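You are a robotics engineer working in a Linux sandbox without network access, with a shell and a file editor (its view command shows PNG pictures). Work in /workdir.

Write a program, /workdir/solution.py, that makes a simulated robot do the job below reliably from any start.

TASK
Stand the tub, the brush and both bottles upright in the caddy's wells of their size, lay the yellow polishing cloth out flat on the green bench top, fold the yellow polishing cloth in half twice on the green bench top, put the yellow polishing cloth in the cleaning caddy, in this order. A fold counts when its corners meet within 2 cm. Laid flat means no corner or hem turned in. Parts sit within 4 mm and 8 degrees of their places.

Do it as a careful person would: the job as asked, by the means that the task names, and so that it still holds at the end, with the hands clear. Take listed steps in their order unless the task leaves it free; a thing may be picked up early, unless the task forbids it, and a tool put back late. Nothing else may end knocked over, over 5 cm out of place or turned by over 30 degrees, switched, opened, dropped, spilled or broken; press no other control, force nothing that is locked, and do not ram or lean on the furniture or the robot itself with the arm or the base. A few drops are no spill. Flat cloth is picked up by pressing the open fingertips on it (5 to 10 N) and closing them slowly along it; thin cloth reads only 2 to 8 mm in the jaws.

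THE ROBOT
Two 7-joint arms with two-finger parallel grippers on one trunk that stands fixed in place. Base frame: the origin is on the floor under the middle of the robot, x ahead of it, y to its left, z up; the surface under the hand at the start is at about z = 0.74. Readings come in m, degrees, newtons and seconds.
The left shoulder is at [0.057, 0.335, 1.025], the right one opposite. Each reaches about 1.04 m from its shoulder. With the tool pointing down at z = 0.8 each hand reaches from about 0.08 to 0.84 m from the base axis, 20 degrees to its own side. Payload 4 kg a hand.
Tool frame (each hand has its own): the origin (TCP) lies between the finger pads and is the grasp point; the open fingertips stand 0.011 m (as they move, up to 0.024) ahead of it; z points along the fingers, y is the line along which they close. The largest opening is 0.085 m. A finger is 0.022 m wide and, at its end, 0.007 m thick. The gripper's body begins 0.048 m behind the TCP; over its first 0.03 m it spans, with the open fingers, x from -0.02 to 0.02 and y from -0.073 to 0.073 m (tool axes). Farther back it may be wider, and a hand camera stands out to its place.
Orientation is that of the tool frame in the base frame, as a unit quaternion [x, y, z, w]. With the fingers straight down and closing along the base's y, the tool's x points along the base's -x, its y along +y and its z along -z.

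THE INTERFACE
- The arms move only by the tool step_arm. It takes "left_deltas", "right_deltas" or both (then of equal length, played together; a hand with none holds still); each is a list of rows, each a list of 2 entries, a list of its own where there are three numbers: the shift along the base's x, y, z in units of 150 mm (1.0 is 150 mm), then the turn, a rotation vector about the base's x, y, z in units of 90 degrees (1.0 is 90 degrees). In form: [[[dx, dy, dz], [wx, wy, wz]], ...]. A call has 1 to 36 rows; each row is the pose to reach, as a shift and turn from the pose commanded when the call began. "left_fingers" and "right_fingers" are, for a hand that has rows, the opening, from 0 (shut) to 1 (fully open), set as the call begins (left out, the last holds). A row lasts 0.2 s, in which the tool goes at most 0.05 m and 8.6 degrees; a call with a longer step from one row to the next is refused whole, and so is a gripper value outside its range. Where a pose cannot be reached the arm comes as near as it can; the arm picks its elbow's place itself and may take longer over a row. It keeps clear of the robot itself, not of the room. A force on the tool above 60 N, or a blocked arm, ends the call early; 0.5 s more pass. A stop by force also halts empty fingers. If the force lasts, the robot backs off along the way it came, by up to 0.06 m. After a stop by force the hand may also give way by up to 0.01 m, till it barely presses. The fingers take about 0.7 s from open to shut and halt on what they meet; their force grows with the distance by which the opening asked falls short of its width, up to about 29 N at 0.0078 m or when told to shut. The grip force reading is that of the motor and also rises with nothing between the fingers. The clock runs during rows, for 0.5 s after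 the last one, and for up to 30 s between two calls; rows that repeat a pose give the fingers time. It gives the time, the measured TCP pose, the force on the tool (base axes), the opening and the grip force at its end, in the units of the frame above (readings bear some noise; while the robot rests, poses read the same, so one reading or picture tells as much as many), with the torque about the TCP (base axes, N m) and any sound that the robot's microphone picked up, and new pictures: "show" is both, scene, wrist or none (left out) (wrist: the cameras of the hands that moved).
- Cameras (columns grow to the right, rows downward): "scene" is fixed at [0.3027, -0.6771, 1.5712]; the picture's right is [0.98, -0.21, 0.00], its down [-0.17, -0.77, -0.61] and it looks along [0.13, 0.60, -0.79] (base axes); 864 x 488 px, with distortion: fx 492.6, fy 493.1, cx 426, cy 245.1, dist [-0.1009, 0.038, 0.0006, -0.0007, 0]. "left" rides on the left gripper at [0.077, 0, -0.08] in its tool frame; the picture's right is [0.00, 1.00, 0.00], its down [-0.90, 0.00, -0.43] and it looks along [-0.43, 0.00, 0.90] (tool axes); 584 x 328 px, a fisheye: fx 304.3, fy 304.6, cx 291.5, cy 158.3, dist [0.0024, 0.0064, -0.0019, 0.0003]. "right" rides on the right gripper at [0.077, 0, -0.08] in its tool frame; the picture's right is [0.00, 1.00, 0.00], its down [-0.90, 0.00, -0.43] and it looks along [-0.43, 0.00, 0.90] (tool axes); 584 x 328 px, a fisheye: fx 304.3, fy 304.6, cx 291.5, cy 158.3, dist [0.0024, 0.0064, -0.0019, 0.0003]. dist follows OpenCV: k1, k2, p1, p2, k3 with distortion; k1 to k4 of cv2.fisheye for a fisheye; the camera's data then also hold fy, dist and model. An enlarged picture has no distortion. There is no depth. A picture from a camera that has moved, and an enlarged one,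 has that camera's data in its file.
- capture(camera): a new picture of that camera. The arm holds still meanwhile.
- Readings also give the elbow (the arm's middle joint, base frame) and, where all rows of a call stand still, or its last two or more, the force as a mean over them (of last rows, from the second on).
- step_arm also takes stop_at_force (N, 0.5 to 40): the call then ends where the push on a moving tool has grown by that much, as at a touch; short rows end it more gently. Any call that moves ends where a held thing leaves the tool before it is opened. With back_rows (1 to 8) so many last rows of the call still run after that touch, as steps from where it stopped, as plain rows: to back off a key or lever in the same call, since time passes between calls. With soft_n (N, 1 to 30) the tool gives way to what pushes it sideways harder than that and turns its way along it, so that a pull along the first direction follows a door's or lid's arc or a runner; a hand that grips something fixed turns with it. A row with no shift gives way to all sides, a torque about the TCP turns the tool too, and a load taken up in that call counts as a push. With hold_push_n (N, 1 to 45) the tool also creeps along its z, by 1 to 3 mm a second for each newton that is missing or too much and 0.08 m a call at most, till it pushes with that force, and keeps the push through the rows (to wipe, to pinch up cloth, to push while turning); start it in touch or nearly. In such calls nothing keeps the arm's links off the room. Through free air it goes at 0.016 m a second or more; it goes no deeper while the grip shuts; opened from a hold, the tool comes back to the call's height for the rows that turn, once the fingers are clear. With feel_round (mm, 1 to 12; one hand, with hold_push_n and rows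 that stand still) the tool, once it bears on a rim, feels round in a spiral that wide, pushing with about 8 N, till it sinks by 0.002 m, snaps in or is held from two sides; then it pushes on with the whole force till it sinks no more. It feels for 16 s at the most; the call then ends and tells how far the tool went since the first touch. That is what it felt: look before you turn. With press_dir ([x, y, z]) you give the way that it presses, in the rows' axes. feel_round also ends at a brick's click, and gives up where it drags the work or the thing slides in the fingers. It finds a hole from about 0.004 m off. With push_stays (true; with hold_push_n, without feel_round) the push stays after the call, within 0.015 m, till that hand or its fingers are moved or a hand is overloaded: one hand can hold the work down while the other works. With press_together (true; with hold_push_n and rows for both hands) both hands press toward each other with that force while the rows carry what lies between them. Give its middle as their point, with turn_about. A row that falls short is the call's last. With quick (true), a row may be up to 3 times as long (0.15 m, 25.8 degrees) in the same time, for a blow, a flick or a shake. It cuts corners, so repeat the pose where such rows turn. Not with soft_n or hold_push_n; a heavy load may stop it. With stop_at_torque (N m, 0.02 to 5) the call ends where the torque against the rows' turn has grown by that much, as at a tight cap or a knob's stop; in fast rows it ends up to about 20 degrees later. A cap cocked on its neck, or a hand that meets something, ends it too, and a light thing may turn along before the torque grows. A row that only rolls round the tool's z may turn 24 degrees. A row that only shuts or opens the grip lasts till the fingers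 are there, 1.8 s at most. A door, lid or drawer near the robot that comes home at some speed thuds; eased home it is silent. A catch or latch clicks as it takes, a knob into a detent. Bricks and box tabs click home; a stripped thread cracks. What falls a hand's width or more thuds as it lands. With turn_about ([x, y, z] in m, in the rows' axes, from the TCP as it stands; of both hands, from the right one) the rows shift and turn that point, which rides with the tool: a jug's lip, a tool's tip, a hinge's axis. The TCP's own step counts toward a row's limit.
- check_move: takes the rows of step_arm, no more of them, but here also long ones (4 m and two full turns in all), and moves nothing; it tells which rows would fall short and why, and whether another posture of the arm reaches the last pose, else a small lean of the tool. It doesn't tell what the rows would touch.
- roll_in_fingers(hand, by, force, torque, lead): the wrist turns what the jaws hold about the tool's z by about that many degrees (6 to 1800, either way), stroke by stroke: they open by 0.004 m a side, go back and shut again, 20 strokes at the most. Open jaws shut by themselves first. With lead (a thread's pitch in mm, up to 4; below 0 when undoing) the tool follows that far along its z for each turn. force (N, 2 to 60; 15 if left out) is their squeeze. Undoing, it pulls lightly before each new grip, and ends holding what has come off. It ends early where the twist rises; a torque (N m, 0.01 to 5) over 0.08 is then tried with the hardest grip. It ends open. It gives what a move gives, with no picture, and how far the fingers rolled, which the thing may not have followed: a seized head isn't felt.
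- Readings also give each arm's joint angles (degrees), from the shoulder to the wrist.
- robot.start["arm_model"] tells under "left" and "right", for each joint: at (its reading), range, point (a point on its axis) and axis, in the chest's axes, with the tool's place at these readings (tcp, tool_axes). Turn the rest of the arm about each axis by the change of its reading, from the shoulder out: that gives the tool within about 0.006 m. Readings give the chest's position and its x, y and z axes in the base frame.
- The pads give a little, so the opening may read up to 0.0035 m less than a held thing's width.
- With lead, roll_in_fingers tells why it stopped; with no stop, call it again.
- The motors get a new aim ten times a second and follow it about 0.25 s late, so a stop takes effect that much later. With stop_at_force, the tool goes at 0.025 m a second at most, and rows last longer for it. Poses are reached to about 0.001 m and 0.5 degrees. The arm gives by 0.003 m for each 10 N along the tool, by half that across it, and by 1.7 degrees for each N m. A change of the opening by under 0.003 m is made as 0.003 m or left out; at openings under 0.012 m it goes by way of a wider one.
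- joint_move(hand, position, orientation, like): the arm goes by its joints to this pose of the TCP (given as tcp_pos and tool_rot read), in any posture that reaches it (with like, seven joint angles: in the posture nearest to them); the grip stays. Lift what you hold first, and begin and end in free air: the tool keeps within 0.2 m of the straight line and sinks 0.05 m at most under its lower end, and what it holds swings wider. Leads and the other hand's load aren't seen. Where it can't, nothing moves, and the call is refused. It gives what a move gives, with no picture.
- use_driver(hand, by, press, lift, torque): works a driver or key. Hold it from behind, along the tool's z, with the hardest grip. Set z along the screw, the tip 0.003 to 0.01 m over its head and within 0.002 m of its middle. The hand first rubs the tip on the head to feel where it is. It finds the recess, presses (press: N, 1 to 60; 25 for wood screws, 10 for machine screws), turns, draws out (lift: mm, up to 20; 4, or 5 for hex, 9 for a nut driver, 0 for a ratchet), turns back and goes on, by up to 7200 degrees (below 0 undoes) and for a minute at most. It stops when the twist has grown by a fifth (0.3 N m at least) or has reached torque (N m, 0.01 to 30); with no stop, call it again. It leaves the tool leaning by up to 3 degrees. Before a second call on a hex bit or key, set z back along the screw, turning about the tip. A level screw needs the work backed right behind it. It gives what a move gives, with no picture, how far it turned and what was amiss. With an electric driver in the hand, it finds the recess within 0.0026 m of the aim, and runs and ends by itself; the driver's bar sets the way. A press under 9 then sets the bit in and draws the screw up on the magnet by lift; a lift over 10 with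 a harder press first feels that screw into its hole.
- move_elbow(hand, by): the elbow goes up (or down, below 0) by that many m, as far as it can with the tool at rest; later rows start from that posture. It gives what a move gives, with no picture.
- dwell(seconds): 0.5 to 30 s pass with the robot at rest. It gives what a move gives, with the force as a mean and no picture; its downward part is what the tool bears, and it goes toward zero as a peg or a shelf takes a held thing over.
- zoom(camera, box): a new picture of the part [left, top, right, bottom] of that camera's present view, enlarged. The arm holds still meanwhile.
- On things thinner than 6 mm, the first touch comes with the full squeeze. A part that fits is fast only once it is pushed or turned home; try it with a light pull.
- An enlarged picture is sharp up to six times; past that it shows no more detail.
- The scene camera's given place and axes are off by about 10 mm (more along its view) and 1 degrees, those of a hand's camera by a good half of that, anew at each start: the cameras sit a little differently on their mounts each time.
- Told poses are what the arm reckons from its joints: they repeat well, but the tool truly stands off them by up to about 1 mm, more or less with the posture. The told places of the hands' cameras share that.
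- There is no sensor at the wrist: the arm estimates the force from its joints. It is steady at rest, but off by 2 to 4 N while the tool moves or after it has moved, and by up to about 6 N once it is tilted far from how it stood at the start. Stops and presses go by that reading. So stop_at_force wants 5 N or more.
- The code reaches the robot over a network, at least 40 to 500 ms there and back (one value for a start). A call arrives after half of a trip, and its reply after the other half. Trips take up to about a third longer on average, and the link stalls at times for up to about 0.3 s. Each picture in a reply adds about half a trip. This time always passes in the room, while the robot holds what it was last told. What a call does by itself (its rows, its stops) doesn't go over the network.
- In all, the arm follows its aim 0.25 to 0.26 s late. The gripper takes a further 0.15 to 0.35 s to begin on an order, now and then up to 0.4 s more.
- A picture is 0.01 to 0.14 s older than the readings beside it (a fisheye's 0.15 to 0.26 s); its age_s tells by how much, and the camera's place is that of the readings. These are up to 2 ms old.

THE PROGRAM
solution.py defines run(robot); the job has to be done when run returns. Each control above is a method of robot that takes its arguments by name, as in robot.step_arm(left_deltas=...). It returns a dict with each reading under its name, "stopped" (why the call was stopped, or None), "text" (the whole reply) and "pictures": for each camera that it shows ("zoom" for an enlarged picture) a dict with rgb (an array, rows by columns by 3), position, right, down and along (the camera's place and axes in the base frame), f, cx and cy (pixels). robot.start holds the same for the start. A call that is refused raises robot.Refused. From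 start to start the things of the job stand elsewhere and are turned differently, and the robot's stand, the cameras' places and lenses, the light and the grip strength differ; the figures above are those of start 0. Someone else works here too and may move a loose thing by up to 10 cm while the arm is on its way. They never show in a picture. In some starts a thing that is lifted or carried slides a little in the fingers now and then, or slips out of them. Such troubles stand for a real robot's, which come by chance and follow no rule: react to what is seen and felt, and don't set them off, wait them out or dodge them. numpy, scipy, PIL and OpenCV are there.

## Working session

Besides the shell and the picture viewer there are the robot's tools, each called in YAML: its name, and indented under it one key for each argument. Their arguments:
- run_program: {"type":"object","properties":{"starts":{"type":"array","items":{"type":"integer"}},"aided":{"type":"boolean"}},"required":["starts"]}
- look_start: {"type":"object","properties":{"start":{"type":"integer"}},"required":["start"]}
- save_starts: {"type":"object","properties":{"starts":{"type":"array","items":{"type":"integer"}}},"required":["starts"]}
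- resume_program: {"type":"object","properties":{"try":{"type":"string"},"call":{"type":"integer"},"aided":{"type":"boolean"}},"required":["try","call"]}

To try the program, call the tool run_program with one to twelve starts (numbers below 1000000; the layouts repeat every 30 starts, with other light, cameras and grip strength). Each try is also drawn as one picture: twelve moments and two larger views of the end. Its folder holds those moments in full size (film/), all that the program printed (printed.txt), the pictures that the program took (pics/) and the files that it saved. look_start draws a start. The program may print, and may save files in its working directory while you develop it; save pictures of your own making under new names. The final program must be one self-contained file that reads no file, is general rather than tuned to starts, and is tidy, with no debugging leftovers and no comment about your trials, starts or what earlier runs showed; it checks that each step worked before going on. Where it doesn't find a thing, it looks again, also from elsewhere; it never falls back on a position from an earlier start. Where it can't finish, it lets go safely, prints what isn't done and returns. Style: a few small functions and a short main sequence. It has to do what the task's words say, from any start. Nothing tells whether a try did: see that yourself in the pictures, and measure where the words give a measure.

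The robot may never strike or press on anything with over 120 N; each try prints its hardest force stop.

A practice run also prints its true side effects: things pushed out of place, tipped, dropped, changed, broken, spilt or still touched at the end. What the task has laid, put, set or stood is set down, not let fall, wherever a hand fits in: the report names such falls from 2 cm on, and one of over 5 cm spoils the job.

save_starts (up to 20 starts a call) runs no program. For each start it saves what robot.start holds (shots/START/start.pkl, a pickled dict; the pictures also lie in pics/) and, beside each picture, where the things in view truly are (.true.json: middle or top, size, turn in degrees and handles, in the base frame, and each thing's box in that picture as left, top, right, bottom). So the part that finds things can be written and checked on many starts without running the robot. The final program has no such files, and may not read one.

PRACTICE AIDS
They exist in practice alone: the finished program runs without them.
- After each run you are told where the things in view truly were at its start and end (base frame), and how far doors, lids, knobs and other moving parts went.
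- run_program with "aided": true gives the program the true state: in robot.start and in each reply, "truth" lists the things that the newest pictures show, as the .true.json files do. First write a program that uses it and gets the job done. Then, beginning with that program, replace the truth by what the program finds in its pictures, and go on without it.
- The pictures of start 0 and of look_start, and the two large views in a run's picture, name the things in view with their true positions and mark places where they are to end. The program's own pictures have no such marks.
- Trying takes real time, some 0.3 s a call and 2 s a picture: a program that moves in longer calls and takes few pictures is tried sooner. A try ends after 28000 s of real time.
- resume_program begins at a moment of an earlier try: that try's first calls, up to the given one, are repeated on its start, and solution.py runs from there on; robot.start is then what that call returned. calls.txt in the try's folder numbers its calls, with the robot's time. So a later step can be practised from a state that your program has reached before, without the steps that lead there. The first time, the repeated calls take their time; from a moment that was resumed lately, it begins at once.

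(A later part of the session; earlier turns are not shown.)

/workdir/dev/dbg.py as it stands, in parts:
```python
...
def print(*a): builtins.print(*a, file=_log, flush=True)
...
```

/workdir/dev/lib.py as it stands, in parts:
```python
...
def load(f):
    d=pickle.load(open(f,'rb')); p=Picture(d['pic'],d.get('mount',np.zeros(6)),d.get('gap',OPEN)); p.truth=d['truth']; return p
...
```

```bash
cd /workdir && cat dev/known.py dev/dbg.py dev/build.sh dev/res.sh dev/top.py dev/t_off.py dev/lib.py dev/corners.py; cat dev/e17.py; ls runs | tail -30; df -h . | tail -1
```

```text
STARTS = {(0.4885, 0.2384): 25, (0.5086, 0.308): 1, (0.4749, 0.2645): 2, (0.5408, 0.3935): 3, (0.5095, 0.188): 4, (0.4678, 0.2766): 5, (0.5045, 0.3726): 6, (0.4728, 0.4057): 7, (0.4598, 0.2894): 8, (0.4597, 0.2902): 9, (0.4221, 0.4834): 10, (0.435, 0.3249): 11, (0.4354, 0.3257): 12, (0.5681, 0.422): 13, (0.4287, 0.1653): 14, (0.4921, 0.231): 15, (0.4949, 0.3097): 16, (0.4892, 0.3463): 17, (0.4952, 0.3843): 18, (0.4862, 0.2418): 19, (0.4593, 0.2907): 20, (0.4476, 0.3086): 21, (0.4952, 0.4107): 22, (0.4632, 0.3963): 23, (0.4894, 0.2347): 24, (0.4936, 0.2259): 26, (0.4122, 0.2045): 27, (0.4888, 0.393): 28, (0.5427, 0.5209): 29}
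def which(robot): return min(STARTS.items(), key=lambda kv: np.linalg.norm(np.subtract(kv[0], robot.start['left_tcp_pos'][:2])))[1]

MOUNTS = {(3, 'left'): [-0.00132, -0.00166, 0.00594, -0.01065, -0.00013, 0.00286], (3, 'right'): [0.00117, 0.00304, -0.00934, -0.01012, -0.00581, -0.00426], (5, 'left'): [0.0001, 0.00043, -0.00813, -0.00673, 0.00466, -0.00225], (5, 'right'): [9e-05, -0.00227, -0.00014, 0.00367, 0.00601, -0.00142], (6, 'left'): [0.00148, 0.00031, 0.00401, -0.00326, 0.00906, -0.00823], (6, 'right'): [-0.00324, 0.0021, 0.00293, 0.01225, -0.00264, 0.00181], (7, 'left'): [-0.00053, 0.00604, -0.01089, -0.01068, 0.00298, -0.00035], (7, 'right'): [-0.00073, -0.00126, -0.006, -0.00156, -0.00012, 8e-05], (8, 'left'): [0.00453, -0.00646, 0.00271, 0.00557, 0.0073, 0.00288], (8, 'right'): [-0.00129, 0.00101, -0.00917, -0.00336, -0.00671, 0.00363], (9, 'left'): [-0.00176, -0.00359, -0.00855, -0.01347, 0.00635, -0.00979], (9, 'right'): [-0.00182, 0.00546, -0.01387, -0.00219, 0.0081, -0.00123], (11, 'left'): [-0.00167, -0.00204, -0.00652, -0.00122, 0.00549, -0.00418], (11, 'right'): [0.00159, -0.00929, -0.00227, -0.01788, 0.00248, 0.00174], (13, 'left'): [0.00215, 0.00305, -0.00052, -0.0158, 0.00616, -0.00961], (13, 'right'): [-0.00663, -0.00142, -0.00197, -0.0167, 0.01049, -0.00158], (24, 'left'): [-0.00066, -0.0036, -0.00181, -0.00206, -0.00356, -0.00887], (24, 'right'): [0.00185, 0.0006, -0.0037, -0.01262, 0.00766, -0.00838], (15, 'left'): [0.00345, 0.00642, -0.00218, -0.00205, 0.00227, -0.00166], (15, 'right'): [-0.00277, 0.00214, -0.00204, 0.00775, 0.0015, -0.00127], (4, 'left'): [-0.00025, -0.00411, -0.01102, 0.00059, 0.01199, 0.0071], (4, 'right'): [0.00096, 0.00206, 0.0013, 0.00295, -0.00161, -0.00078], (23, 'left'): [0.00998, 0.00291, -0.01451, 0.0028, -0.00166, -0.0035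], (23, 'right'): [-0.00249, 0.00281, 0.01793, -0.00232, -0.00813, -0.00392]}
def quick_start(robot):
    rig = Rig(robot); st = which(robot)
    for hand in HANDS: rig.mount[hand] = np.array(MOUNTS.get((st, hand), np.zeros(6))); rig.swing(hand, PARK[hand])
    c = [t for t in robot.start['truth'] if t['name'] == 'cleaning caddy' and 'centre' in t]
    rig.caddy = Caddy(np.array(c[0]['centre'][:2]) if c else np.array([.5, .15]), 0.)
    return rig, st
def corners_now(rig): return np.array([t for t in rig.robot.truth if 'own_corners' in t][0]['own_corners'])
# ---- development only
import pickle, time, builtins
np.set_printoptions(precision=4, suppress=True, linewidth=200)
_log = open('log.txt', 'a'); _t0 = time.time()
def print(*a): builtins.print(*a, file=_log, flush=True)
class Spy:
    def __init__(s, robot): s.r = robot; s.start = robot.start; s.Refused = robot.Refused; s.n = 0; s.calls = 0; s.truth = None
    def cloth(s):
        th = [t for t in s.truth or [] if 'own_corners' in t]
        if not th: return ''
        C = np.array(th[0]['own_corners']); d = lambda a, b: int(1000 * norm(C[a] - C[b]))
        return f"TRUE open {th[0]['lies_open']} top {th[0]['top_z']} edges {[d(k, k - 1) for k in range(4)]} diag {[d(0, 2), d(1, 3)]} z {np.int32(C[:, 2] * 1000 - 740.5).tolist()}"
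    def __getattr__(s, name):
        import sys
        def call(**kw):
            f = sys._getframe(1); chain = []
            while f and f.f_code.co_name != 'run': chain.append(f.f_code.co_name); f = f.f_back
            chain = [c for c in chain if c not in ('move', 'shift', 'look', '<lambda>', '<genexpr>', '<listcomp>', '<dictcomp>')][:2] or ['run']
            try: r = getattr(s.r, name)(**kw)
            except s.Refused as e: print('REFUSED', name, chain, e); raise
            s.calls += 1
            if name in ('capture', 'zoom'):
                p = next(iter(r['pictures'].values())); s.n += 1; s.truth = r.get('truth'); rig = sys._getframe(1).f_locals.get('self'); h = kw['camera']
                pickle.dump({'pic': p, 'truth': s.truth, 'mount': rig.mount[h], 'gap': rig.gap(h)}, open('%03d_%s.pkl' % (s.n, chain[0]), 'wb'))
                th = [t for t in s.truth or [] if 'own_corners' in t]
                print(f'#{s.calls} pic', s.n, h, chain, *([th[0]['own_corners'], th[0]['top_z'], th[0]['lies_open']] if th else []))
            else:
                hands = [h for h in HANDS if h + '_deltas' in kw or kw.get('hand') == h]
                extra = [l for l in r['text'].split('\n') if not l.startswith(('left_', 'right_', 'chest', 't:', 'left joints', 'right joints', 'stops so far'))]
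                print(f"#{s.calls} {time.time()-_t0:.0f}s t={r['t']}", chain, name[0], *[f"| {h[0]} {np.round(r[h+'_tcp_pos'],4)} F{r[h+'_wrist_force']} g{r[h+'_finger_gap']*1000:.1f}/{r[h+'_gripper_force']:.0f} q{np.round(r[h+'_joint angles']).astype(int).tolist()}".replace(', ', ',') for h in hands])
                if extra: print('   TEXT', extra)
            return r
        return call
_run = run
def run(robot):
    try: _run(Spy(robot))
    except Exception:
        import traceback; print(traceback.format_exc()); print('RESULT CRASH')
#!/bin/bash
# build.sh [main file] : debug build ; build.sh final
cd /workdir
if [ "$1" = final ]; then cat src/[a-z]_*.py | grep -v '# *DEV$' > solution.py; else cat src/[a-z]_*.py $1 dev/dbg.py > solution.py; fi
python3 -m py_compile solution.py
#!/bin/bash
# res.sh NNN [width] [grep pattern]
for d in $(ls -d runs/$1_start* | sort -t t -k3 -n); do echo "== ${d#*start}"; grep -h "^RESULT\|REFUSED\|Error\|^Trying\|^Not done\|^The items" $d/log.txt | grep -E "${3:-.}" | sed 's/^RESULT //; s/, /,/g' | tr -s ' ' | cut -c1-${2:-170}; done
import sys,cv2,numpy as np,pickle,os
# usage: top.py out cols size files...  (top view of the bench round the cloth, true corners marked)
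def project(p,P):
    q=(np.asarray(P,float)-p['position'])@np.array([p['right'],p['down'],p['along']]).T
    a=q[...,:2]/q[...,2:]; r=np.linalg.norm(a,axis=-1,keepdims=True)+1e-12; k=p.get('dist')
    if k is not None and len(k)==4:
        t=np.arctan(r); a=a/r*t*(1+k[0]*t**2+k[1]*t**4+k[2]*t**6+k[3]*t**8)
    elif k is not None: a=a*(1+k[0]*r**2+k[1]*r**4)
    return a*[p['f'],p.get('fy',p['f'])]+[p['cx'],p['cy']]
if __name__=='__main__':
    out,cols,w=sys.argv[1],int(sys.argv[2]),int(sys.argv[3]); ims=[]
    for f in sys.argv[4:]:
        if not os.path.exists(f): continue
        d=pickle.load(open(f,'rb')); p=d['pic']; th=[t for t in d['truth'] if 'own_corners' in t][0]
        C=np.array(th['own_corners']); B=np.array(th['corners'])[:,:2]; c=(B.max(0)+B.min(0))/2; s=(B.max(0)-B.min(0)).max()+.06
        g=(np.arange(w)-w/2)/w*s; X,Y=np.meshgrid(c[0]-g,c[1]-g,indexing='ij')
        uv=project(p,np.dstack([X,Y,X*0+.743])).astype(np.float32)
        im=cv2.remap(p['rgb'][:,:,::-1],uv[...,0],uv[...,1],cv2.INTER_CUBIC)
        l=cv2.cvtColor(im,cv2.COLOR_BGR2GRAY).astype(np.float32); im=np.clip(im+1.5*(cv2.GaussianBlur(l,(0,0),1.5)-cv2.GaussianBlur(l,(0,0),10))[...,None],0,255).astype(np.uint8)
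        for k,q in enumerate(C):
            u=tuple(int(v) for v in ((c-q[:2])/s*w+w/2)[::-1]); cv2.circle(im,u,2,(255,0,0),-1); cv2.putText(im,str(k),(u[0]+3,u[1]+(12 if k%2 else -3)),0,.4,(255,0,0),1)
        cv2.putText(im,f.split('start')[-1][:-4],(4,14),0,.5,(0,0,255),1); ims.append(im)
    while len(ims)%cols: ims.append(ims[0]*0)
    cv2.imwrite(out,np.vstack([np.hstack(ims[i:i+cols]) for i in range(0,len(ims),cols)]))
exec(open('/workdir/dev/lib.py').read())
import re
def offs(C,u):
    v=across(u); c=C[:,:2].mean(0); 
    return ' '.join('c%d(%d,%d,%d)'%(k,*np.round([1000*(p[:2]-c)@u,1000*(p[:2]-c)@v,1000*p[2]-741])) for k,p in enumerate(C))+' max %d'%(1000*max(norm(a-b) for a in C for b in C))
if __name__=='__main__':
  for d in sorted(glob.glob(f'/workdir/runs/{sys.argv[1]}_start*')):
    for m in re.finditer(r'RESULT after (fold_again|stow) (\d+)',open(d+'/log.txt').read()):
        p=load(glob.glob(f'{d}/{int(m[2]):03d}_*.pkl')[0]); C=true(p,'cloth','own_corners')
        print(d.split('start')[1],m[1],m[2],offs(C,unit(-45 if m[1]=='fold_again' else 0)))
import pickle,glob,sys,os,builtins
exec(''.join(open(f).read() for f in sorted(glob.glob('/workdir/src/[a-z]_*.py'))))
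np.set_printoptions(precision=4,suppress=True,linewidth=200)
def load(f):
    d=pickle.load(open(f,'rb')); p=Picture(d['pic'],d.get('mount',np.zeros(6)),d.get('gap',OPEN)); p.truth=d['truth']; return p
def true(p,name,key='centre'):
    t=[t for t in p.truth or [] if name in t['name'] and key in t]; return np.array(t[0][key]) if t else None
def sheet(ims,c,out='/workdir/pics/v.png'):
    ims=list(ims)
    while len(ims)%c: ims.append(ims[0]*0)
    cv2.imwrite(out,np.vstack([np.hstack(ims[i:i+c]) for i in range(0,len(ims),c)]))
import sys,cv2,numpy as np,pickle,os
sys.path.insert(0,'/workdir/dev'); from top import project
# usage: corners.py out files... (close-ups of the four true corners, 7 cm wide)
rows=[]
for f in sys.argv[2:]:
    if not os.path.exists(f): continue
    d=pickle.load(open(f,'rb')); p=d['pic']; C=np.array([t for t in d['truth'] if 'own_corners' in t][0]['own_corners']); ims=[]; w=170; s=.08
    for k,c in enumerate(C):
        g=(np.arange(w)-w/2)/w*s; X,Y=np.meshgrid(c[0]-g,c[1]-g,indexing='ij')
        uv=project(p,np.dstack([X,Y,X*0+.742])).astype(np.float32); im=cv2.remap(p['rgb'][:,:,::-1],uv[...,0],uv[...,1],cv2.INTER_CUBIC)
        cv2.circle(im,(w//2,w//2),2,(255,0,0),-1); cv2.putText(im,f.split('start')[-1][:-4]+' c%d %d'%(k,round(c[2]*1000-741)),(2,12),0,.4,(0,0,255),1); ims.append(im)
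    rows.append(np.hstack(ims))
if len(rows)%2: rows.append(rows[0]*0)
cv2.imwrite(sys.argv[1],np.vstack([np.hstack(rows[i:i+2]) for i in range(0,len(rows),2)]))
def one_pass(rig, tag, inset=None, gap=.04):
    outline = survey(rig); rig.spot = free_spot(rig.picture, rig.spot); quad = fit_quad(outline)
    print("RESULT", tag, np.int32(quad.sides * 1000), np.int32(quad.flaws * 1000), rig.robot.cloth())
    grips, inward = choose_grips(rig, outline, 0)
    if inset is not None:
        q = grips["right"]; q[:2] += (inset - .02) * unit(q[3] + 90)
    pinch(rig, grips, gap, 7)
    carry(rig, [(*middle(rig), 0.9), (*rig.spot, 1.1)], None if inward is None else 90)
    if inward is None: stretch(rig)
    rig.look("right")
    lay_out(rig, 1 if inward is None else -np.sign(inward[0]), 0.25 if inward is None else 0.28)
def report(rig, tag, tip, u):
    rig.rise(["right"], .87); rig.look("right", reachable("right", pose(tip - .05 * u, .87, azimuth(u))))
    C = corners_now(rig); k = np.argmin(norm(C[:, :2] - tip)); print("RESULT  ", tag, "c%d" % k, "out %.0f" % (1000 * (C[k, :2] - tip) @ u), rig.robot.cloth())
def run(robot):
    rig, st = quick_start(robot)
    inset, remedy = {3: (.04, 0), 4: (.04, 0), 5: (.04, 0), 6: (.032, 0), 7: (.032, 0), 8: (.02, 1), 9: (.02, 2), 11: (.02, 3), 13: (.02, 4), 15: (.012, 0), 23: (.012, 0), 24: (.02, 2)}[st]
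    print("RESULT variant", inset, remedy)
    one_pass(rig, "heap", inset); one_pass(rig, "pass1")
    quad = fit_quad(survey(rig)); print("RESULT pass2", np.int32(quad.sides * 1000), np.int32(quad.flaws * 1000), rig.robot.cloth())
    k = np.argmax(quad.flaws); tip = quad.corners[k]; u = direction(tip - quad.corners.mean(axis=0))
    if quad.flaws[k] < .008 or quad.sides.min() < .28: return
    hd = nearest(azimuth(u) + 90, easy_heading("right", tip))
    def at(s, z): return reachable("right", pose(tip + s * u, BENCH + z, hd), True)
    def prs(n, **k): rig.shift(["right"], hold_push_n=n, press_dir=[0, 0, -1], **k)
    def sweep(to):
        rig.move({"right": [at(-.075, .1), at(-.075, .02), at(-.07, .0035)]}, gap=0); rig.move({"right": at(to, .0035)}, step=.008)
    sweep(.02); report(rig, "swept", tip, u)
    if remedy in (0, 1):
        sweep(-.016); prs(20, wait=4); robot.dwell(seconds=2); report(rig, "pressed 20N", tip, u)
        sweep(-.016); prs(20, wait=34); prs(20, wait=34); prs(20, wait=34); prs(20, wait=34); report(rig, "pressed 30s", tip, u)
    # mountain pinch over the crease
    gap, mid, final = {0: (.04, -.022, 0), 1: (.04, -.022, 0), 2: (.03, -.022, .012), 3: (.03, -.022, 0), 4: (.04, -.028, .02)}[remedy]
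    rig.move({"right": [at(-.085, .1), at(-.085, .02), at(-.08, .0025)]}, gap=gap); rig.move({"right": at(mid, .0025)}, step=.008)
    prs(7, wait=3); prs(7, gap=final); rig.shift(["right"], [0, 0, .004], wait=3); rig.look("right")
    rig.shift(["right"], gap=.04); rig.move({"right": [at(mid, .004), at(.04, .004)]}, step=.008); report(rig, "pinched %s" % [gap, mid, final], tip, u)
    survey(rig)
025_start44
025_start46
025_start52
025_start57
026_start34
026_start38
027_start11
027_start13
027_start15
027_start23
027_start24
027_start3
027_start4
027_start5
027_start6
027_start7
027_start8
027_start9
028_start101
028_start102
028_start103
028_start104
028_start105
028_start106
028_start107
028_start108
028_start109
028_start110
028_start114
028_start3
/dev/vda        252G  4.2G   78G   6% /
```

```bash
cd /workdir && dev/res.sh 028 150 "after|span|hanging|grips|Trying|Not done|REFUSED|The items" | awk '/^==/{n=0} {n++; if(n<=16) print}' | head -150
```

```text
== 3
Trying again: the dropper bottle was no longer there
after spread 38 [172 221 213 49] [24 26 22 21] TRUE open 0.25 top 0.803 edges [125,94,188,138] diag [157,213] z [0,0,0,0]
 grips [ 0.49 -0.18] [0.416,-0.241,0.74,-217.355,0.0,0.0] [0.489,-0.346,0.74,1.476,0.0,0.0] None
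Trying again: stopped in row 1 (left hand): the held thing left the tool; the commanded pose is now the measured one
after spread 40 [210 248 226 16] [42 36 23 15] TRUE open 0.27 top 0.798 edges [128,94,198,144] diag [164,217] z [0,0,0,0]
 grips [ 0.49 -0.18] [0.41,-0.245,0.74,-227.258,0.0,0.0] [0.49,-0.351,0.74,13.496,0.0,0.0] None
 span 0.208 [0.0016,0.0024]
after spread 41 [306 312 307 308] [ 5 13 3 20] TRUE open 0.97 top 0.754 edges [289,294,297,276] diag [440,375] z [2,0,0,0]
after smooth 42 [306 312 307 309] [ 5 13 3 19] TRUE open 0.97 top 0.749 edges [287,295,298,279] diag [440,377] z [2,0,0,0]
after smooth 43 [309 310 308 311] [ 4 12 2 18] TRUE open 0.97 top 0.748 edges [290,296,299,281] diag [441,381] z [2,0,0,0]
 grips [ 0.49 -0.18] [0.391,-0.071,0.74,-93.366,0.0,0.0] [0.374,-0.353,0.74,86.634,0.0,0.0] [ 0.9983 -0.0587]
after spread 44 [313 315 311 302] [ 4 17 6 19] TRUE open 0.97 top 0.756 edges [284,295,299,285] diag [435,386] z [3,0,0,0]
after smooth 45 [313 311 314 312] [ 3 13 2 19] TRUE open 1.0 top 0.749 edges [290,301,300,285] diag [444,386] z [0,0,0,0]
after smooth 46 [313 311 314 312] [ 3 13 2 20] TRUE open 1.0 top 0.749 edges [290,302,299,285] diag [443,386] z [0,0,0,0]
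 grips [ 0.49 -0.18] [0.597,-0.036,0.74,-94.445,0.0,0.0] [0.575,-0.323,0.74,85.555,0.0,0.0] [-0.997 0.0775]
== 101
after spread 29 [172 223 218 48] [24 28 22 20] TRUE open 0.25 top 0.803 edges [125,94,188,138] diag [157,213] z [0,0,0,0]
 grips [ 0.49 -0.13] [0.416,-0.192,0.74,-213.767,0.0,0.0] [0.49,-0.298,0.74,1.718,0.0,0.0] None
 span 0.200 [0.0015,0.0023]
after spread 30 [231 312 280 317] [ 5 4 4 20] TRUE open 0.81 top 0.761 edges [292,251,299,132] diag [330,363] z [0,5,1,0]
 grips [ 0.49 -0.13] [0.405,-0.005,0.74,-95.087,0.0,0.0] [0.383,-0.255,0.74,84.913,0.0,0.0] [ 0.9961 -0.0887]
after spread 31 [240 308 282 313] [ 3 7 4 20] TRUE open 0.81 top 0.761 edges [294,256,308,154] diag [347,374] z [0,18,2,0]
 grips [ 0.49 -0.13] [0.338,-0.001,0.74,-90.969,0.0,0.0] [0.334,-0.25,0.74,89.031,0.0,0.0] [ 0.9999 -0.0169]
after spread 32 [254 313 283 312] [ 3 4 3 20] TRUE open 0.84 top 0.763 edges [293,261,307,181] diag [366,375] z [0,22,2,0]
 grips [ 0.49 -0.13] [0.32,-0.005,0.74,-87.404,0.0,0.0] [0.331,-0.253,0.74,92.596,0.0,0.0] [0.999 0.0453]
after spread 33 [252 312 282 312] [ 2 8 1 19] TRUE open 0.85 top 0.76 edges [295,252,308,179] diag [364,374] z [0,19,2,0]
 grips [ 0.49 -0.13] [0.325,0.001,0.74,-88.912,0.0,0.0] [0.329,-0.247,0.74,91.088,0.0,0.0] [0.9998 0.019 ]
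after spread 34 [252 309 285 314] [ 3 8 1 19] TRUE open 0.85 top 0.759 edges [297,255,307,177] diag [366,373] z [0,18,2,0]
 grips [ 0.49 -0.13] [0.334,-0.001,0.74,-91.024,0.0,0.0] [0.33,-0.252,0.74,88.976,0.0,0.0] [ 0.9998 -0.0179]
after spread 35 [262 312 282 312] [ 2 7 2 20] TRUE open 0.86 top 0.762 edges [294,254,310,194] diag [377,373] z [0,21,2,0]
 grips [ 0.49 -0.13] [0.317,-0.005,0.74,-87.224,0.0,0.0] [0.329,-0.255,0.74,92.776,0.0,0.0] [0.9988 0.0484]
== 102
after spread 30 [175 222 214 46] [27 27 21 20] TRUE open 0.25 top 0.803 edges [125,94,188,138] diag [157,213] z [0,0,0,0]
 grips [ 0.49 -0.14] [0.316,-0.239,0.74,-215.625,0.0,0.0] [0.389,-0.346,0.74,2.737,0.0,0.0] None
 span 0.193 [0.0028,0.0024]
after spread 31 [223 316 333 312] [ 6 21 5 8] TRUE open 0.86 top 0.767 edges [307,314,299,177] diag [344,418] z [0,0,2,0]
 grips [ 0.49 -0.14] [0.441,0.039,0.74,-100.427,0.0,0.0] [0.39,-0.24,0.74,79.573,0.0,0.0] [ 0.9835 -0.181 ]
after spread 32 [314 308 306 310] [ 6 4 2 16] TRUE open 0.97 top 0.751 edges [297,303,310,291] diag [444,405] z [0,0,0,0]
after smooth 33 [309 308 308 308] [ 2 3 2 16] TRUE open 0.98 top 0.75 edges [291,314,312,287] diag [433,417] z [0,0,0,0]
after smooth 34 [309 305 305 309] [ 2 4 2 17] TRUE open 0.95 top 0.751 edges [290,313,310,286] diag [429,417] z [0,0,0,0]
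 grips [ 0.49 -0.14] [0.379,-0.042,0.74,-90.034,0.0,0.0] [0.378,-0.325,0.74,89.966,0.0,0.0] [ 1. -0.0006]
after spread 35 [310 308 307 311] [ 1 2 3 19] TRUE open 0.98 top 0.751 edges [298,310,312,288] diag [437,417] z [0,0,0,0]
after smooth 36 [309 308 309 310] [ 1 3 2 16] TRUE open 0.97 top 0.75 edges [294,315,313,289] diag [436,420] z [0,0,0,0]
after smooth 37 [311 308 308 311] [ 2 3 2 17] TRUE open 0.99 top 0.75 edges [292,316,313,290] diag [437,418] z [0,0,0,0]
 grips [ 0.49 -0.14] [0.386,-0.045,0.74,-91.097,0.0,0.0] [0.38,-0.329,0.74,88.903,0.0,0.0] [ 0.9998 -0.0191]
after spread 38 [312 310 309 310] [ 1 1 2 18] TRUE open 0.99 top 0.75 edges [296,311,315,290] diag [439,417] z [0,0,0,0]
after smooth 39 [307 301 301 307] [ 3 5 4 17] TRUE open 0.94 top 0.751 edges [289,310,308,286] diag [424,419] z [0,0,0,0]
== 103
Trying again: the dropper bottle was no longer there
Trying again: the dropper bottle was not found
Trying again: the dropper bottle was not found
Not done: standing the items in their wells; laying out,folding and stowing the cloth (not in its well: dropper bottle).
== 104
after spread 32 [172 225 218 44] [26 28 23 20] TRUE open 0.25 top 0.803 edges [125,94,188,138] diag [157,213] z [0,0,0,0]
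 grips [ 0.49 -0.28] [0.315,-0.34,0.74,-218.163,-3.5,-0.0] [0.388,-0.447,0.74,3.763,0.0,0.0] None
 span 0.212 [0.0022,0.0025]
after spread 35 [268 309 326 310] [31 13 4 11] TRUE open 0.91 top 0.769 edges [300,307,281,201] diag [338,420] z [0,0,2,0]
 grips [ 0.49 -0.275] [0.443,-0.142,0.74,-100.107,0.0,0.0] [0.394,-0.364,0.74,-59.758,0.0,0.0] None
 span 0.224 [0.0025,0.0014]
after spread 36 [284 305 290 319] [47 15 8 11] TRUE open 0.89 top 0.77 edges [307,203,244,298] diag [418,300] z [0,1,1,13]
 grips [ 0.49 -0.275] [0.424,-0.109,0.74,-101.647,0.0,0.0] [0.37,-0.374,0.74,78.353,0.0,0.0] [ 0.9794 -0.2019]
after spread 37 [317 294 297 312] [ 4 11 6 9] TRUE open 0.95 top 0.76 edges [303,313,308,293] diag [437,422] z [0,0,8,10]
 grips [ 0.49 -0.275] [0.614,-0.151,0.74,-90.297,9.0,0.0] [0.612,-0.434,0.74,89.703,0.0,0.0] [-1. 0.0052]
after spread 38 [316 309 313 314] [3 1 5 4] TRUE open 1.0 top 0.751 edges [310,314,312,313] diag [446,438] z [0,0,6,10]
after smooth 39 [311 306 310 315] [2 4 3 4] TRUE open 0.99 top 0.751 edges [310,314,311,310] diag [436,445] z [0,0,6,10]
 hanging [0.0029,0.0025]
after fold_once 41 [156 309 156 318] [3 2 3 7] TRUE open 0.51 top 0.758 edges [11,316,7,314] diag [313,316] z [3,4,9,12]
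 hanging [0.0043,0.0043]
== 105
after spread 30 [172 224 216 47] [26 28 22 20] TRUE open 0.25 top 0.803 edges [125,94,188,138] diag [157,213] z [0,0,0,0]
 grips [ 0.49 -0.235] [0.364,-0.29,0.74,-217.281,0.0,0.0] [0.438,-0.396,0.74,2.656,0.0,0.0] None
 span 0.205 [0.0016,0.0024]
after spread 31 [273 301 328 314] [15 13 8 15] TRUE open 0.92 top 0.768 edges [300,313,289,203] diag [361,412] z [0,0,13,0]
 grips [ 0.49 -0.235] [0.421,-0.078,0.74,-101.341,0.0,0.0] [0.366,-0.354,0.74,78.659,0.0,0.0] [ 0.9805 -0.1967]
after spread 32 [314 310 312 313] [3 4 3 9] TRUE open 0.99 top 0.752 edges [308,310,311,309] diag [447,427] z [0,0,0,0]
after smooth 33 [313 313 314 313] [3 3 2 6] TRUE open 1.0 top 0.749 edges [311,315,313,312] diag [449,435] z [0,0,0,0]
 hanging [0.0029,0.0029]
after fold_once 35 [157 315 156 323] [1 1 6 4] TRUE open 0.52 top 0.756 edges [10,316,5,313] diag [320,309] z [10,0,0,8]
 hanging [0.0032,0.004]
after fold_again 38 [157 158 162 159] [3 3 9 3] TRUE open 0.27 top 0.771 edges [14,9,20,14] diag [15,18] z [5,2,0,12]
 hanging [0.0108,0.006]
after stow 42 [166 150 167 172] [ 1 5 8 13] TRUE open 0.26 top 0.778 edges [28,21,13,22] diag [34,19] z [4,5,6,21]
after spread 44 [ 92 336 157 269] [ 4 55 24 11] TRUE open 0.33 top 0.779 edges [15,228,50,188] diag [180,235] z [3,0,1,10]
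 grips [ 0.49 -0.23] [0.666,-0.204,0.74,-52.54,19.0,-0.0] [0.381,-0.199,0.74,-92.832,0.0,0.0] None
== 106
after spread 30 [174 222 213 47] [26 25 22 20] TRUE open 0.25 top 0.803 edges [125,94,188,138] diag [157,213] z [0,0,0,0]
 grips [ 0.49 -0.16] [0.316,-0.24,0.74,-216.283,0.0,0.0] [0.389,-0.345,0.74,3.294,0.0,0.0] None
 span 0.205 [0.0023,0.0023]
after spread 31 [299 288 308 318] [38 2 4 18] TRUE open 0.92 top 0.769 edges [303,307,225,251] diag [340,416] z [0,0,11,0]
 grips [ 0.49 -0.16] [0.424,0.003,0.74,-100.738,0.0,0.0] [0.373,-0.267,0.74,79.262,0.0,0.0] [ 0.9825 -0.1863]
after spread 32 [312 312 309 304] [ 5 6 4 10] TRUE open 0.97 top 0.756 edges [287,310,313,305] diag [429,429] z [0,0,0,0]
after smooth 33 [301 306 308 305] [3 3 3 7] TRUE open 0.96 top 0.749 edges [300,313,311,306] diag [427,442] z [0,0,0,0]
 hanging [0.0029,0.0029]
after fold_once 35 [157 303 156 317] [2 4 8 6] TRUE open 0.51 top 0.754 edges [9,315,2,316] diag [313,317] z [5,1,0,8]
 hanging [0.0041,0.0035]
after fold_again 38 [158 157 172 160] [ 1 1 17 2] TRUE open 0.28 top 0.758 edges [30,11,6,33] diag [4,38] z [1,0,1,16]
 grips [ 0.49 -0.16] [0.522,-0.097,0.74,-0.136,0.0,0.0] [0.525,-0.285,0.74,-3.296,0.0,0.0] None
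 span 0.179 [0.0041,0.0023]
after spread 41 [121 276 163 325] [29 39 15 4] TRUE open 0.41 top 0.768 edges [12,314,4,310] diag [311,312] z [9,1,0,10]
 grips [ 0.49 -0.16] [0.456,-0.095,0.74,-92.172,0.0,0.0] [0.658,-0.301,0.74,3.622,0.0,0.0] None
== 107
after spread 29 [170 222 217 49] [23 27 23 20] TRUE open 0.25 top 0.803 edges [125,94,188,138] diag [157,213] z [0,0,0,0]
 grips [ 0.49 -0.13] [0.417,-0.19,0.74,-215.305,0.0,0.0] [0.491,-0.296,0.74,5.233,0.0,0.0] None
 span 0.197 [0.0023,0.0023]
after spread 30 [263 313 323 311] [31 16 5 17] TRUE open 0.9 top 0.771 edges [291,309,278,182] diag [331,404] z [0,0,1,0]
 grips [ 0.49 -0.13] [0.413,0.027,0.74,-99.14,0.0,0.0] [0.369,-0.245,0.74,80.86,0.0,0.0] [ 0.9873 -0.1589]
after spread 31 [311 311 309 309] [8 2 1 8] TRUE open 0.98 top 0.751 edges [306,309,312,304] diag [440,429] z [0,0,0,0]
after smooth 32 [308 304 308 309] [3 2 3 6] TRUE open 0.97 top 0.75 edges [308,314,310,304] diag [428,445] z [0,0,0,0]
 hanging [0.0027,0.0027]
after fold_once 34 [157 307 156 317] [2 3 5 4] TRUE open 0.51 top 0.755 edges [9,316,8,311] diag [309,318] z [8,0,0,9]
 hanging [0.0046,0.0042]
after fold_again 37 [146 157 176 161] [ 3 3 18 2] TRUE open 0.27 top 0.768 edges [27,9,5,31] diag [5,37] z [4,0,1,17]
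 grips [ 0.49 -0.13] [0.624,-0.159,0.74,-84.349,11.0,-0.0] [0.428,-0.163,0.74,-89.436,0.0,0.0] None
 span 0.182 [0.0027,0.003]
after spread 39 [142 302 168 200] [17 10 7 23] TRUE open 0.37 top 0.769 edges [121,147,38,61] diag [118,96] z [1,0,0,0]
 grips [ 0.49 -0.13] [0.635,-0.087,0.74,-8.017,2.0,0.0] [0.617,-0.325,0.74,18.602,0.0,0.0] None
== 108
after spread 29 [180 222 210 45] [27 29 21 19] TRUE open 0.25 top 0.803 edges [125,94,188,138] diag [157,213] z [0,0,0,0]
 grips [ 0.49 -0.165] [0.366,-0.239,0.74,-216.711,0.0,0.0] [0.441,-0.344,0.74,3.637,0.0,0.0] None
 span 0.207 [0.0109,0.0025]
after spread 30 [307 309 308 311] [ 8 3 4 12] TRUE open 0.97 top 0.759 edges [301,309,310,295] diag [440,420] z [0,0,0,0]
after smooth 31 [310 307 309 309] [4 2 1 6] TRUE open 0.98 top 0.75 edges [309,313,315,306] diag [434,446] z [0,0,1,0]
 hanging [0.0028,0.0028]
after fold_once 33 [156 309 156 317] [1 2 3 5] TRUE open 0.51 top 0.755 edges [8,312,6,310] diag [307,315] z [14,0,0,13]
 hanging [0.0028,0.0048]
after fold_again 36 [151 154 163 157] [8 4 8 3] TRUE open 0.26 top 0.768 edges [14,12,5,14] diag [12,18] z [13,2,4,16]
 hanging [0.0073,0.0064]
after stow 40 [113 144 93 182] [ 8 22 18 13] TRUE open 0.15 top 0.849 edges [26,100,50,59] diag [73,77] z [1,4,28,0]
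Trying again: a pinch took no cloth
after spread 43 [173 124 182 107] [17 26 24 1] TRUE open 0.18 top 0.798 edges [33,102,47,51] diag [66,74] z [0,23,31,1]
after spread 46 [130 112 145 186] [37 9 12 18] TRUE open 0.19 top 0.793 edges [45,94,100,29] diag [37,127] z [0,0,2,7]
 grips [ 0.49 -0.165] [0.603,-0.062,0.74,33.939,0.0,0.0] [0.528,-0.177,0.74,-47.365,0.0,0.0] None
== 109
after spread 30 [170 223 219 48] [24 29 22 20] TRUE open 0.25 top 0.803 edges [125,94,188,138] diag [157,213] z [0,0,0,0]
 grips [ 0.49 -0.215] [0.415,-0.289,0.74,-215.424,-3.0,-0.0] [0.489,-0.396,0.74,5.656,0.0,0.0] None
 span 0.211 [0.0021,0.0024]
after spread 31 [308 312 309 307] [ 8 3 4 18] TRUE open 0.96 top 0.759 edges [285,308,311,285] diag [441,398] z [0,0,0,0]
after smooth 32 [310 311 308 311] [ 6 2 4 17] TRUE open 0.98 top 0.748 edges [287,309,311,284] diag [442,399] z [0,0,0,0]
after smooth 33 [311 311 308 311] [ 6 3 4 17] TRUE open 0.98 top 0.748 edges [288,309,311,285] diag [444,399] z [0,0,0,0]
 grips [ 0.49 -0.215] [0.418,-0.049,0.74,-100.916,0.0,0.0] [0.366,-0.321,0.74,79.084,0.0,0.0] [ 0.9819 -0.1894]
after spread 34 [316 313 310 304] [ 5 5 6 19] TRUE open 0.97 top 0.756 edges [273,311,313,288] diag [432,404] z [0,0,0,0]
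after smooth 37 [315 313 314 316] [ 4 2 2 19] TRUE open 0.99 top 0.751 edges [294,317,316,292] diag [444,416] z [0,0,0,0]
after smooth 38 [314 312 314 316] [ 3 2 2 18] TRUE open 1.0 top 0.751 edges [295,317,316,293] diag [445,417] z [0,0,0,0]
 grips [ 0.49 -0.215] [0.376,-0.114,0.74,-91.498,0.0,0.0] [0.368,-0.401,0.74,88.502,0.0,0.0] [ 0.9997 -0.0261]
after spread 39 [315 317 314 306] [ 3 6 6 19] TRUE open 0.99 top 0.756 edges [276,314,316,290] diag [429,415] z [0,0,0,0]
after smooth 40 [314 313 316 315] [ 3 2 3 20] TRUE open 1.0 top 0.749 edges [290,317,317,288] diag [444,411] z [0,0,0,0]
after smooth 41 [314 312 316 316] [ 3 2 3 20] TRUE open 1.0 top 0.749 edges [289,317,316,289] diag [443,411] z [0,0,0,0]
 grips [ 0.49 -0.215] [0.327,-0.07,0.74,-91.841,0.0,0.0] [0.318,-0.358,0.74,88.159,6.0,-0.0] [ 0.9995 -0.0321]
== 110
```

```bash
cd /workdir && python3 - <<'E'
import pickle,json,glob
d=pickle.load(open(sorted(glob.glob('runs/028_start102/*survey*.pkl')+glob.glob('runs/028_start102/*search*.pkl'))[-1],'rb'))
print(json.dumps([t for t in d['truth'] if 'cloth' in t['name']],indent=0)[:1500])
E
ls runs/028_start102 | head -80
```

```text
[
{
"name": "yellow polishing cloth",
"centre": [
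0.557,
-0.183,
0.744
],
"corners": [
[
0.399,
-0.071,
0.75
],
[
0.425,
-0.314,
0.742
],
[
0.686,
-0.278,
0.752
],
[
0.671,
-0.036,
0.755
]
],
"top_z": 0.771,
"own_corners": [
[
0.419,
-0.284,
0.741
],
[
0.655,
-0.246,
0.771
],
[
0.645,
-0.039,
0.769
],
[
0.413,
-0.067,
0.755
]
],
"lies_open": 0.7
}
]
001_search.pkl
002_calibrate.pkl
003_calibrate.pkl
004_calibrate.pkl
005_calibrate.pkl
006_search.pkl
007_calibrate.pkl
008_calibrate.pkl
009_calibrate.pkl
010_calibrate.pkl
011_search.pkl
012_locate_item.pkl
013_locate_item.pkl
014_sight_well.pkl
015_search.pkl
016_locate_item.pkl
017_locate_item.pkl
018_sight_well.pkl
019_search.pkl
020_locate_item.pkl
021_locate_item.pkl
022_sight_well.pkl
023_search.pkl
024_locate_item.pkl
025_locate_item.pkl
026_sight_well.pkl
027_search.pkl
028_stow_items.pkl
029_search.pkl
030_search.pkl
031_search.pkl
032_search.pkl
033_search.pkl
034_search.pkl
035_search.pkl
036_search.pkl
037_search.pkl
038_search.pkl
039_search.pkl
040_search.pkl
041_search.pkl
042_search.pkl
043_search.pkl
044_search.pkl
045_search.pkl
046_search.pkl
047_search.pkl
048_search.pkl
049_search.pkl
050_search.pkl
051_search.pkl
052_search.pkl
053_search.pkl
054_search.pkl
055_search.pkl
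056_search.pkl
057_drape.pkl
058_search.pkl
059_drape.pkl
060_search.pkl
061_search.pkl
062_search.pkl
063_search.pkl
064_search.pkl
065_search.pkl
066_search.pkl
067_search.pkl
068_search.pkl
069_search.pkl
070_search.pkl
071_search.pkl
072_search.pkl
073_search.pkl
074_search.pkl
075_search.pkl
076_search.pkl
077_search.pkl
078_drape.pkl
079_search.pkl
080_search.pkl
```

```bash
cd /workdir && python3 dev/top.py pics/v.png 4 400 runs/028_start102/030_search.pkl runs/028_start102/031_search.pkl runs/028_start102/032_search.pkl runs/028_start102/033_search.pkl runs/028_start105/030_search.pkl runs/028_start105/031_search.pkl runs/028_start105/032_search.pkl runs/028_start105/033_search.pkl runs/028_start105/035_search.pkl runs/028_start105/038_search.pkl runs/028_start105/042_search.pkl runs/028_start108/030_search.pkl
```

```text
(no output)
```

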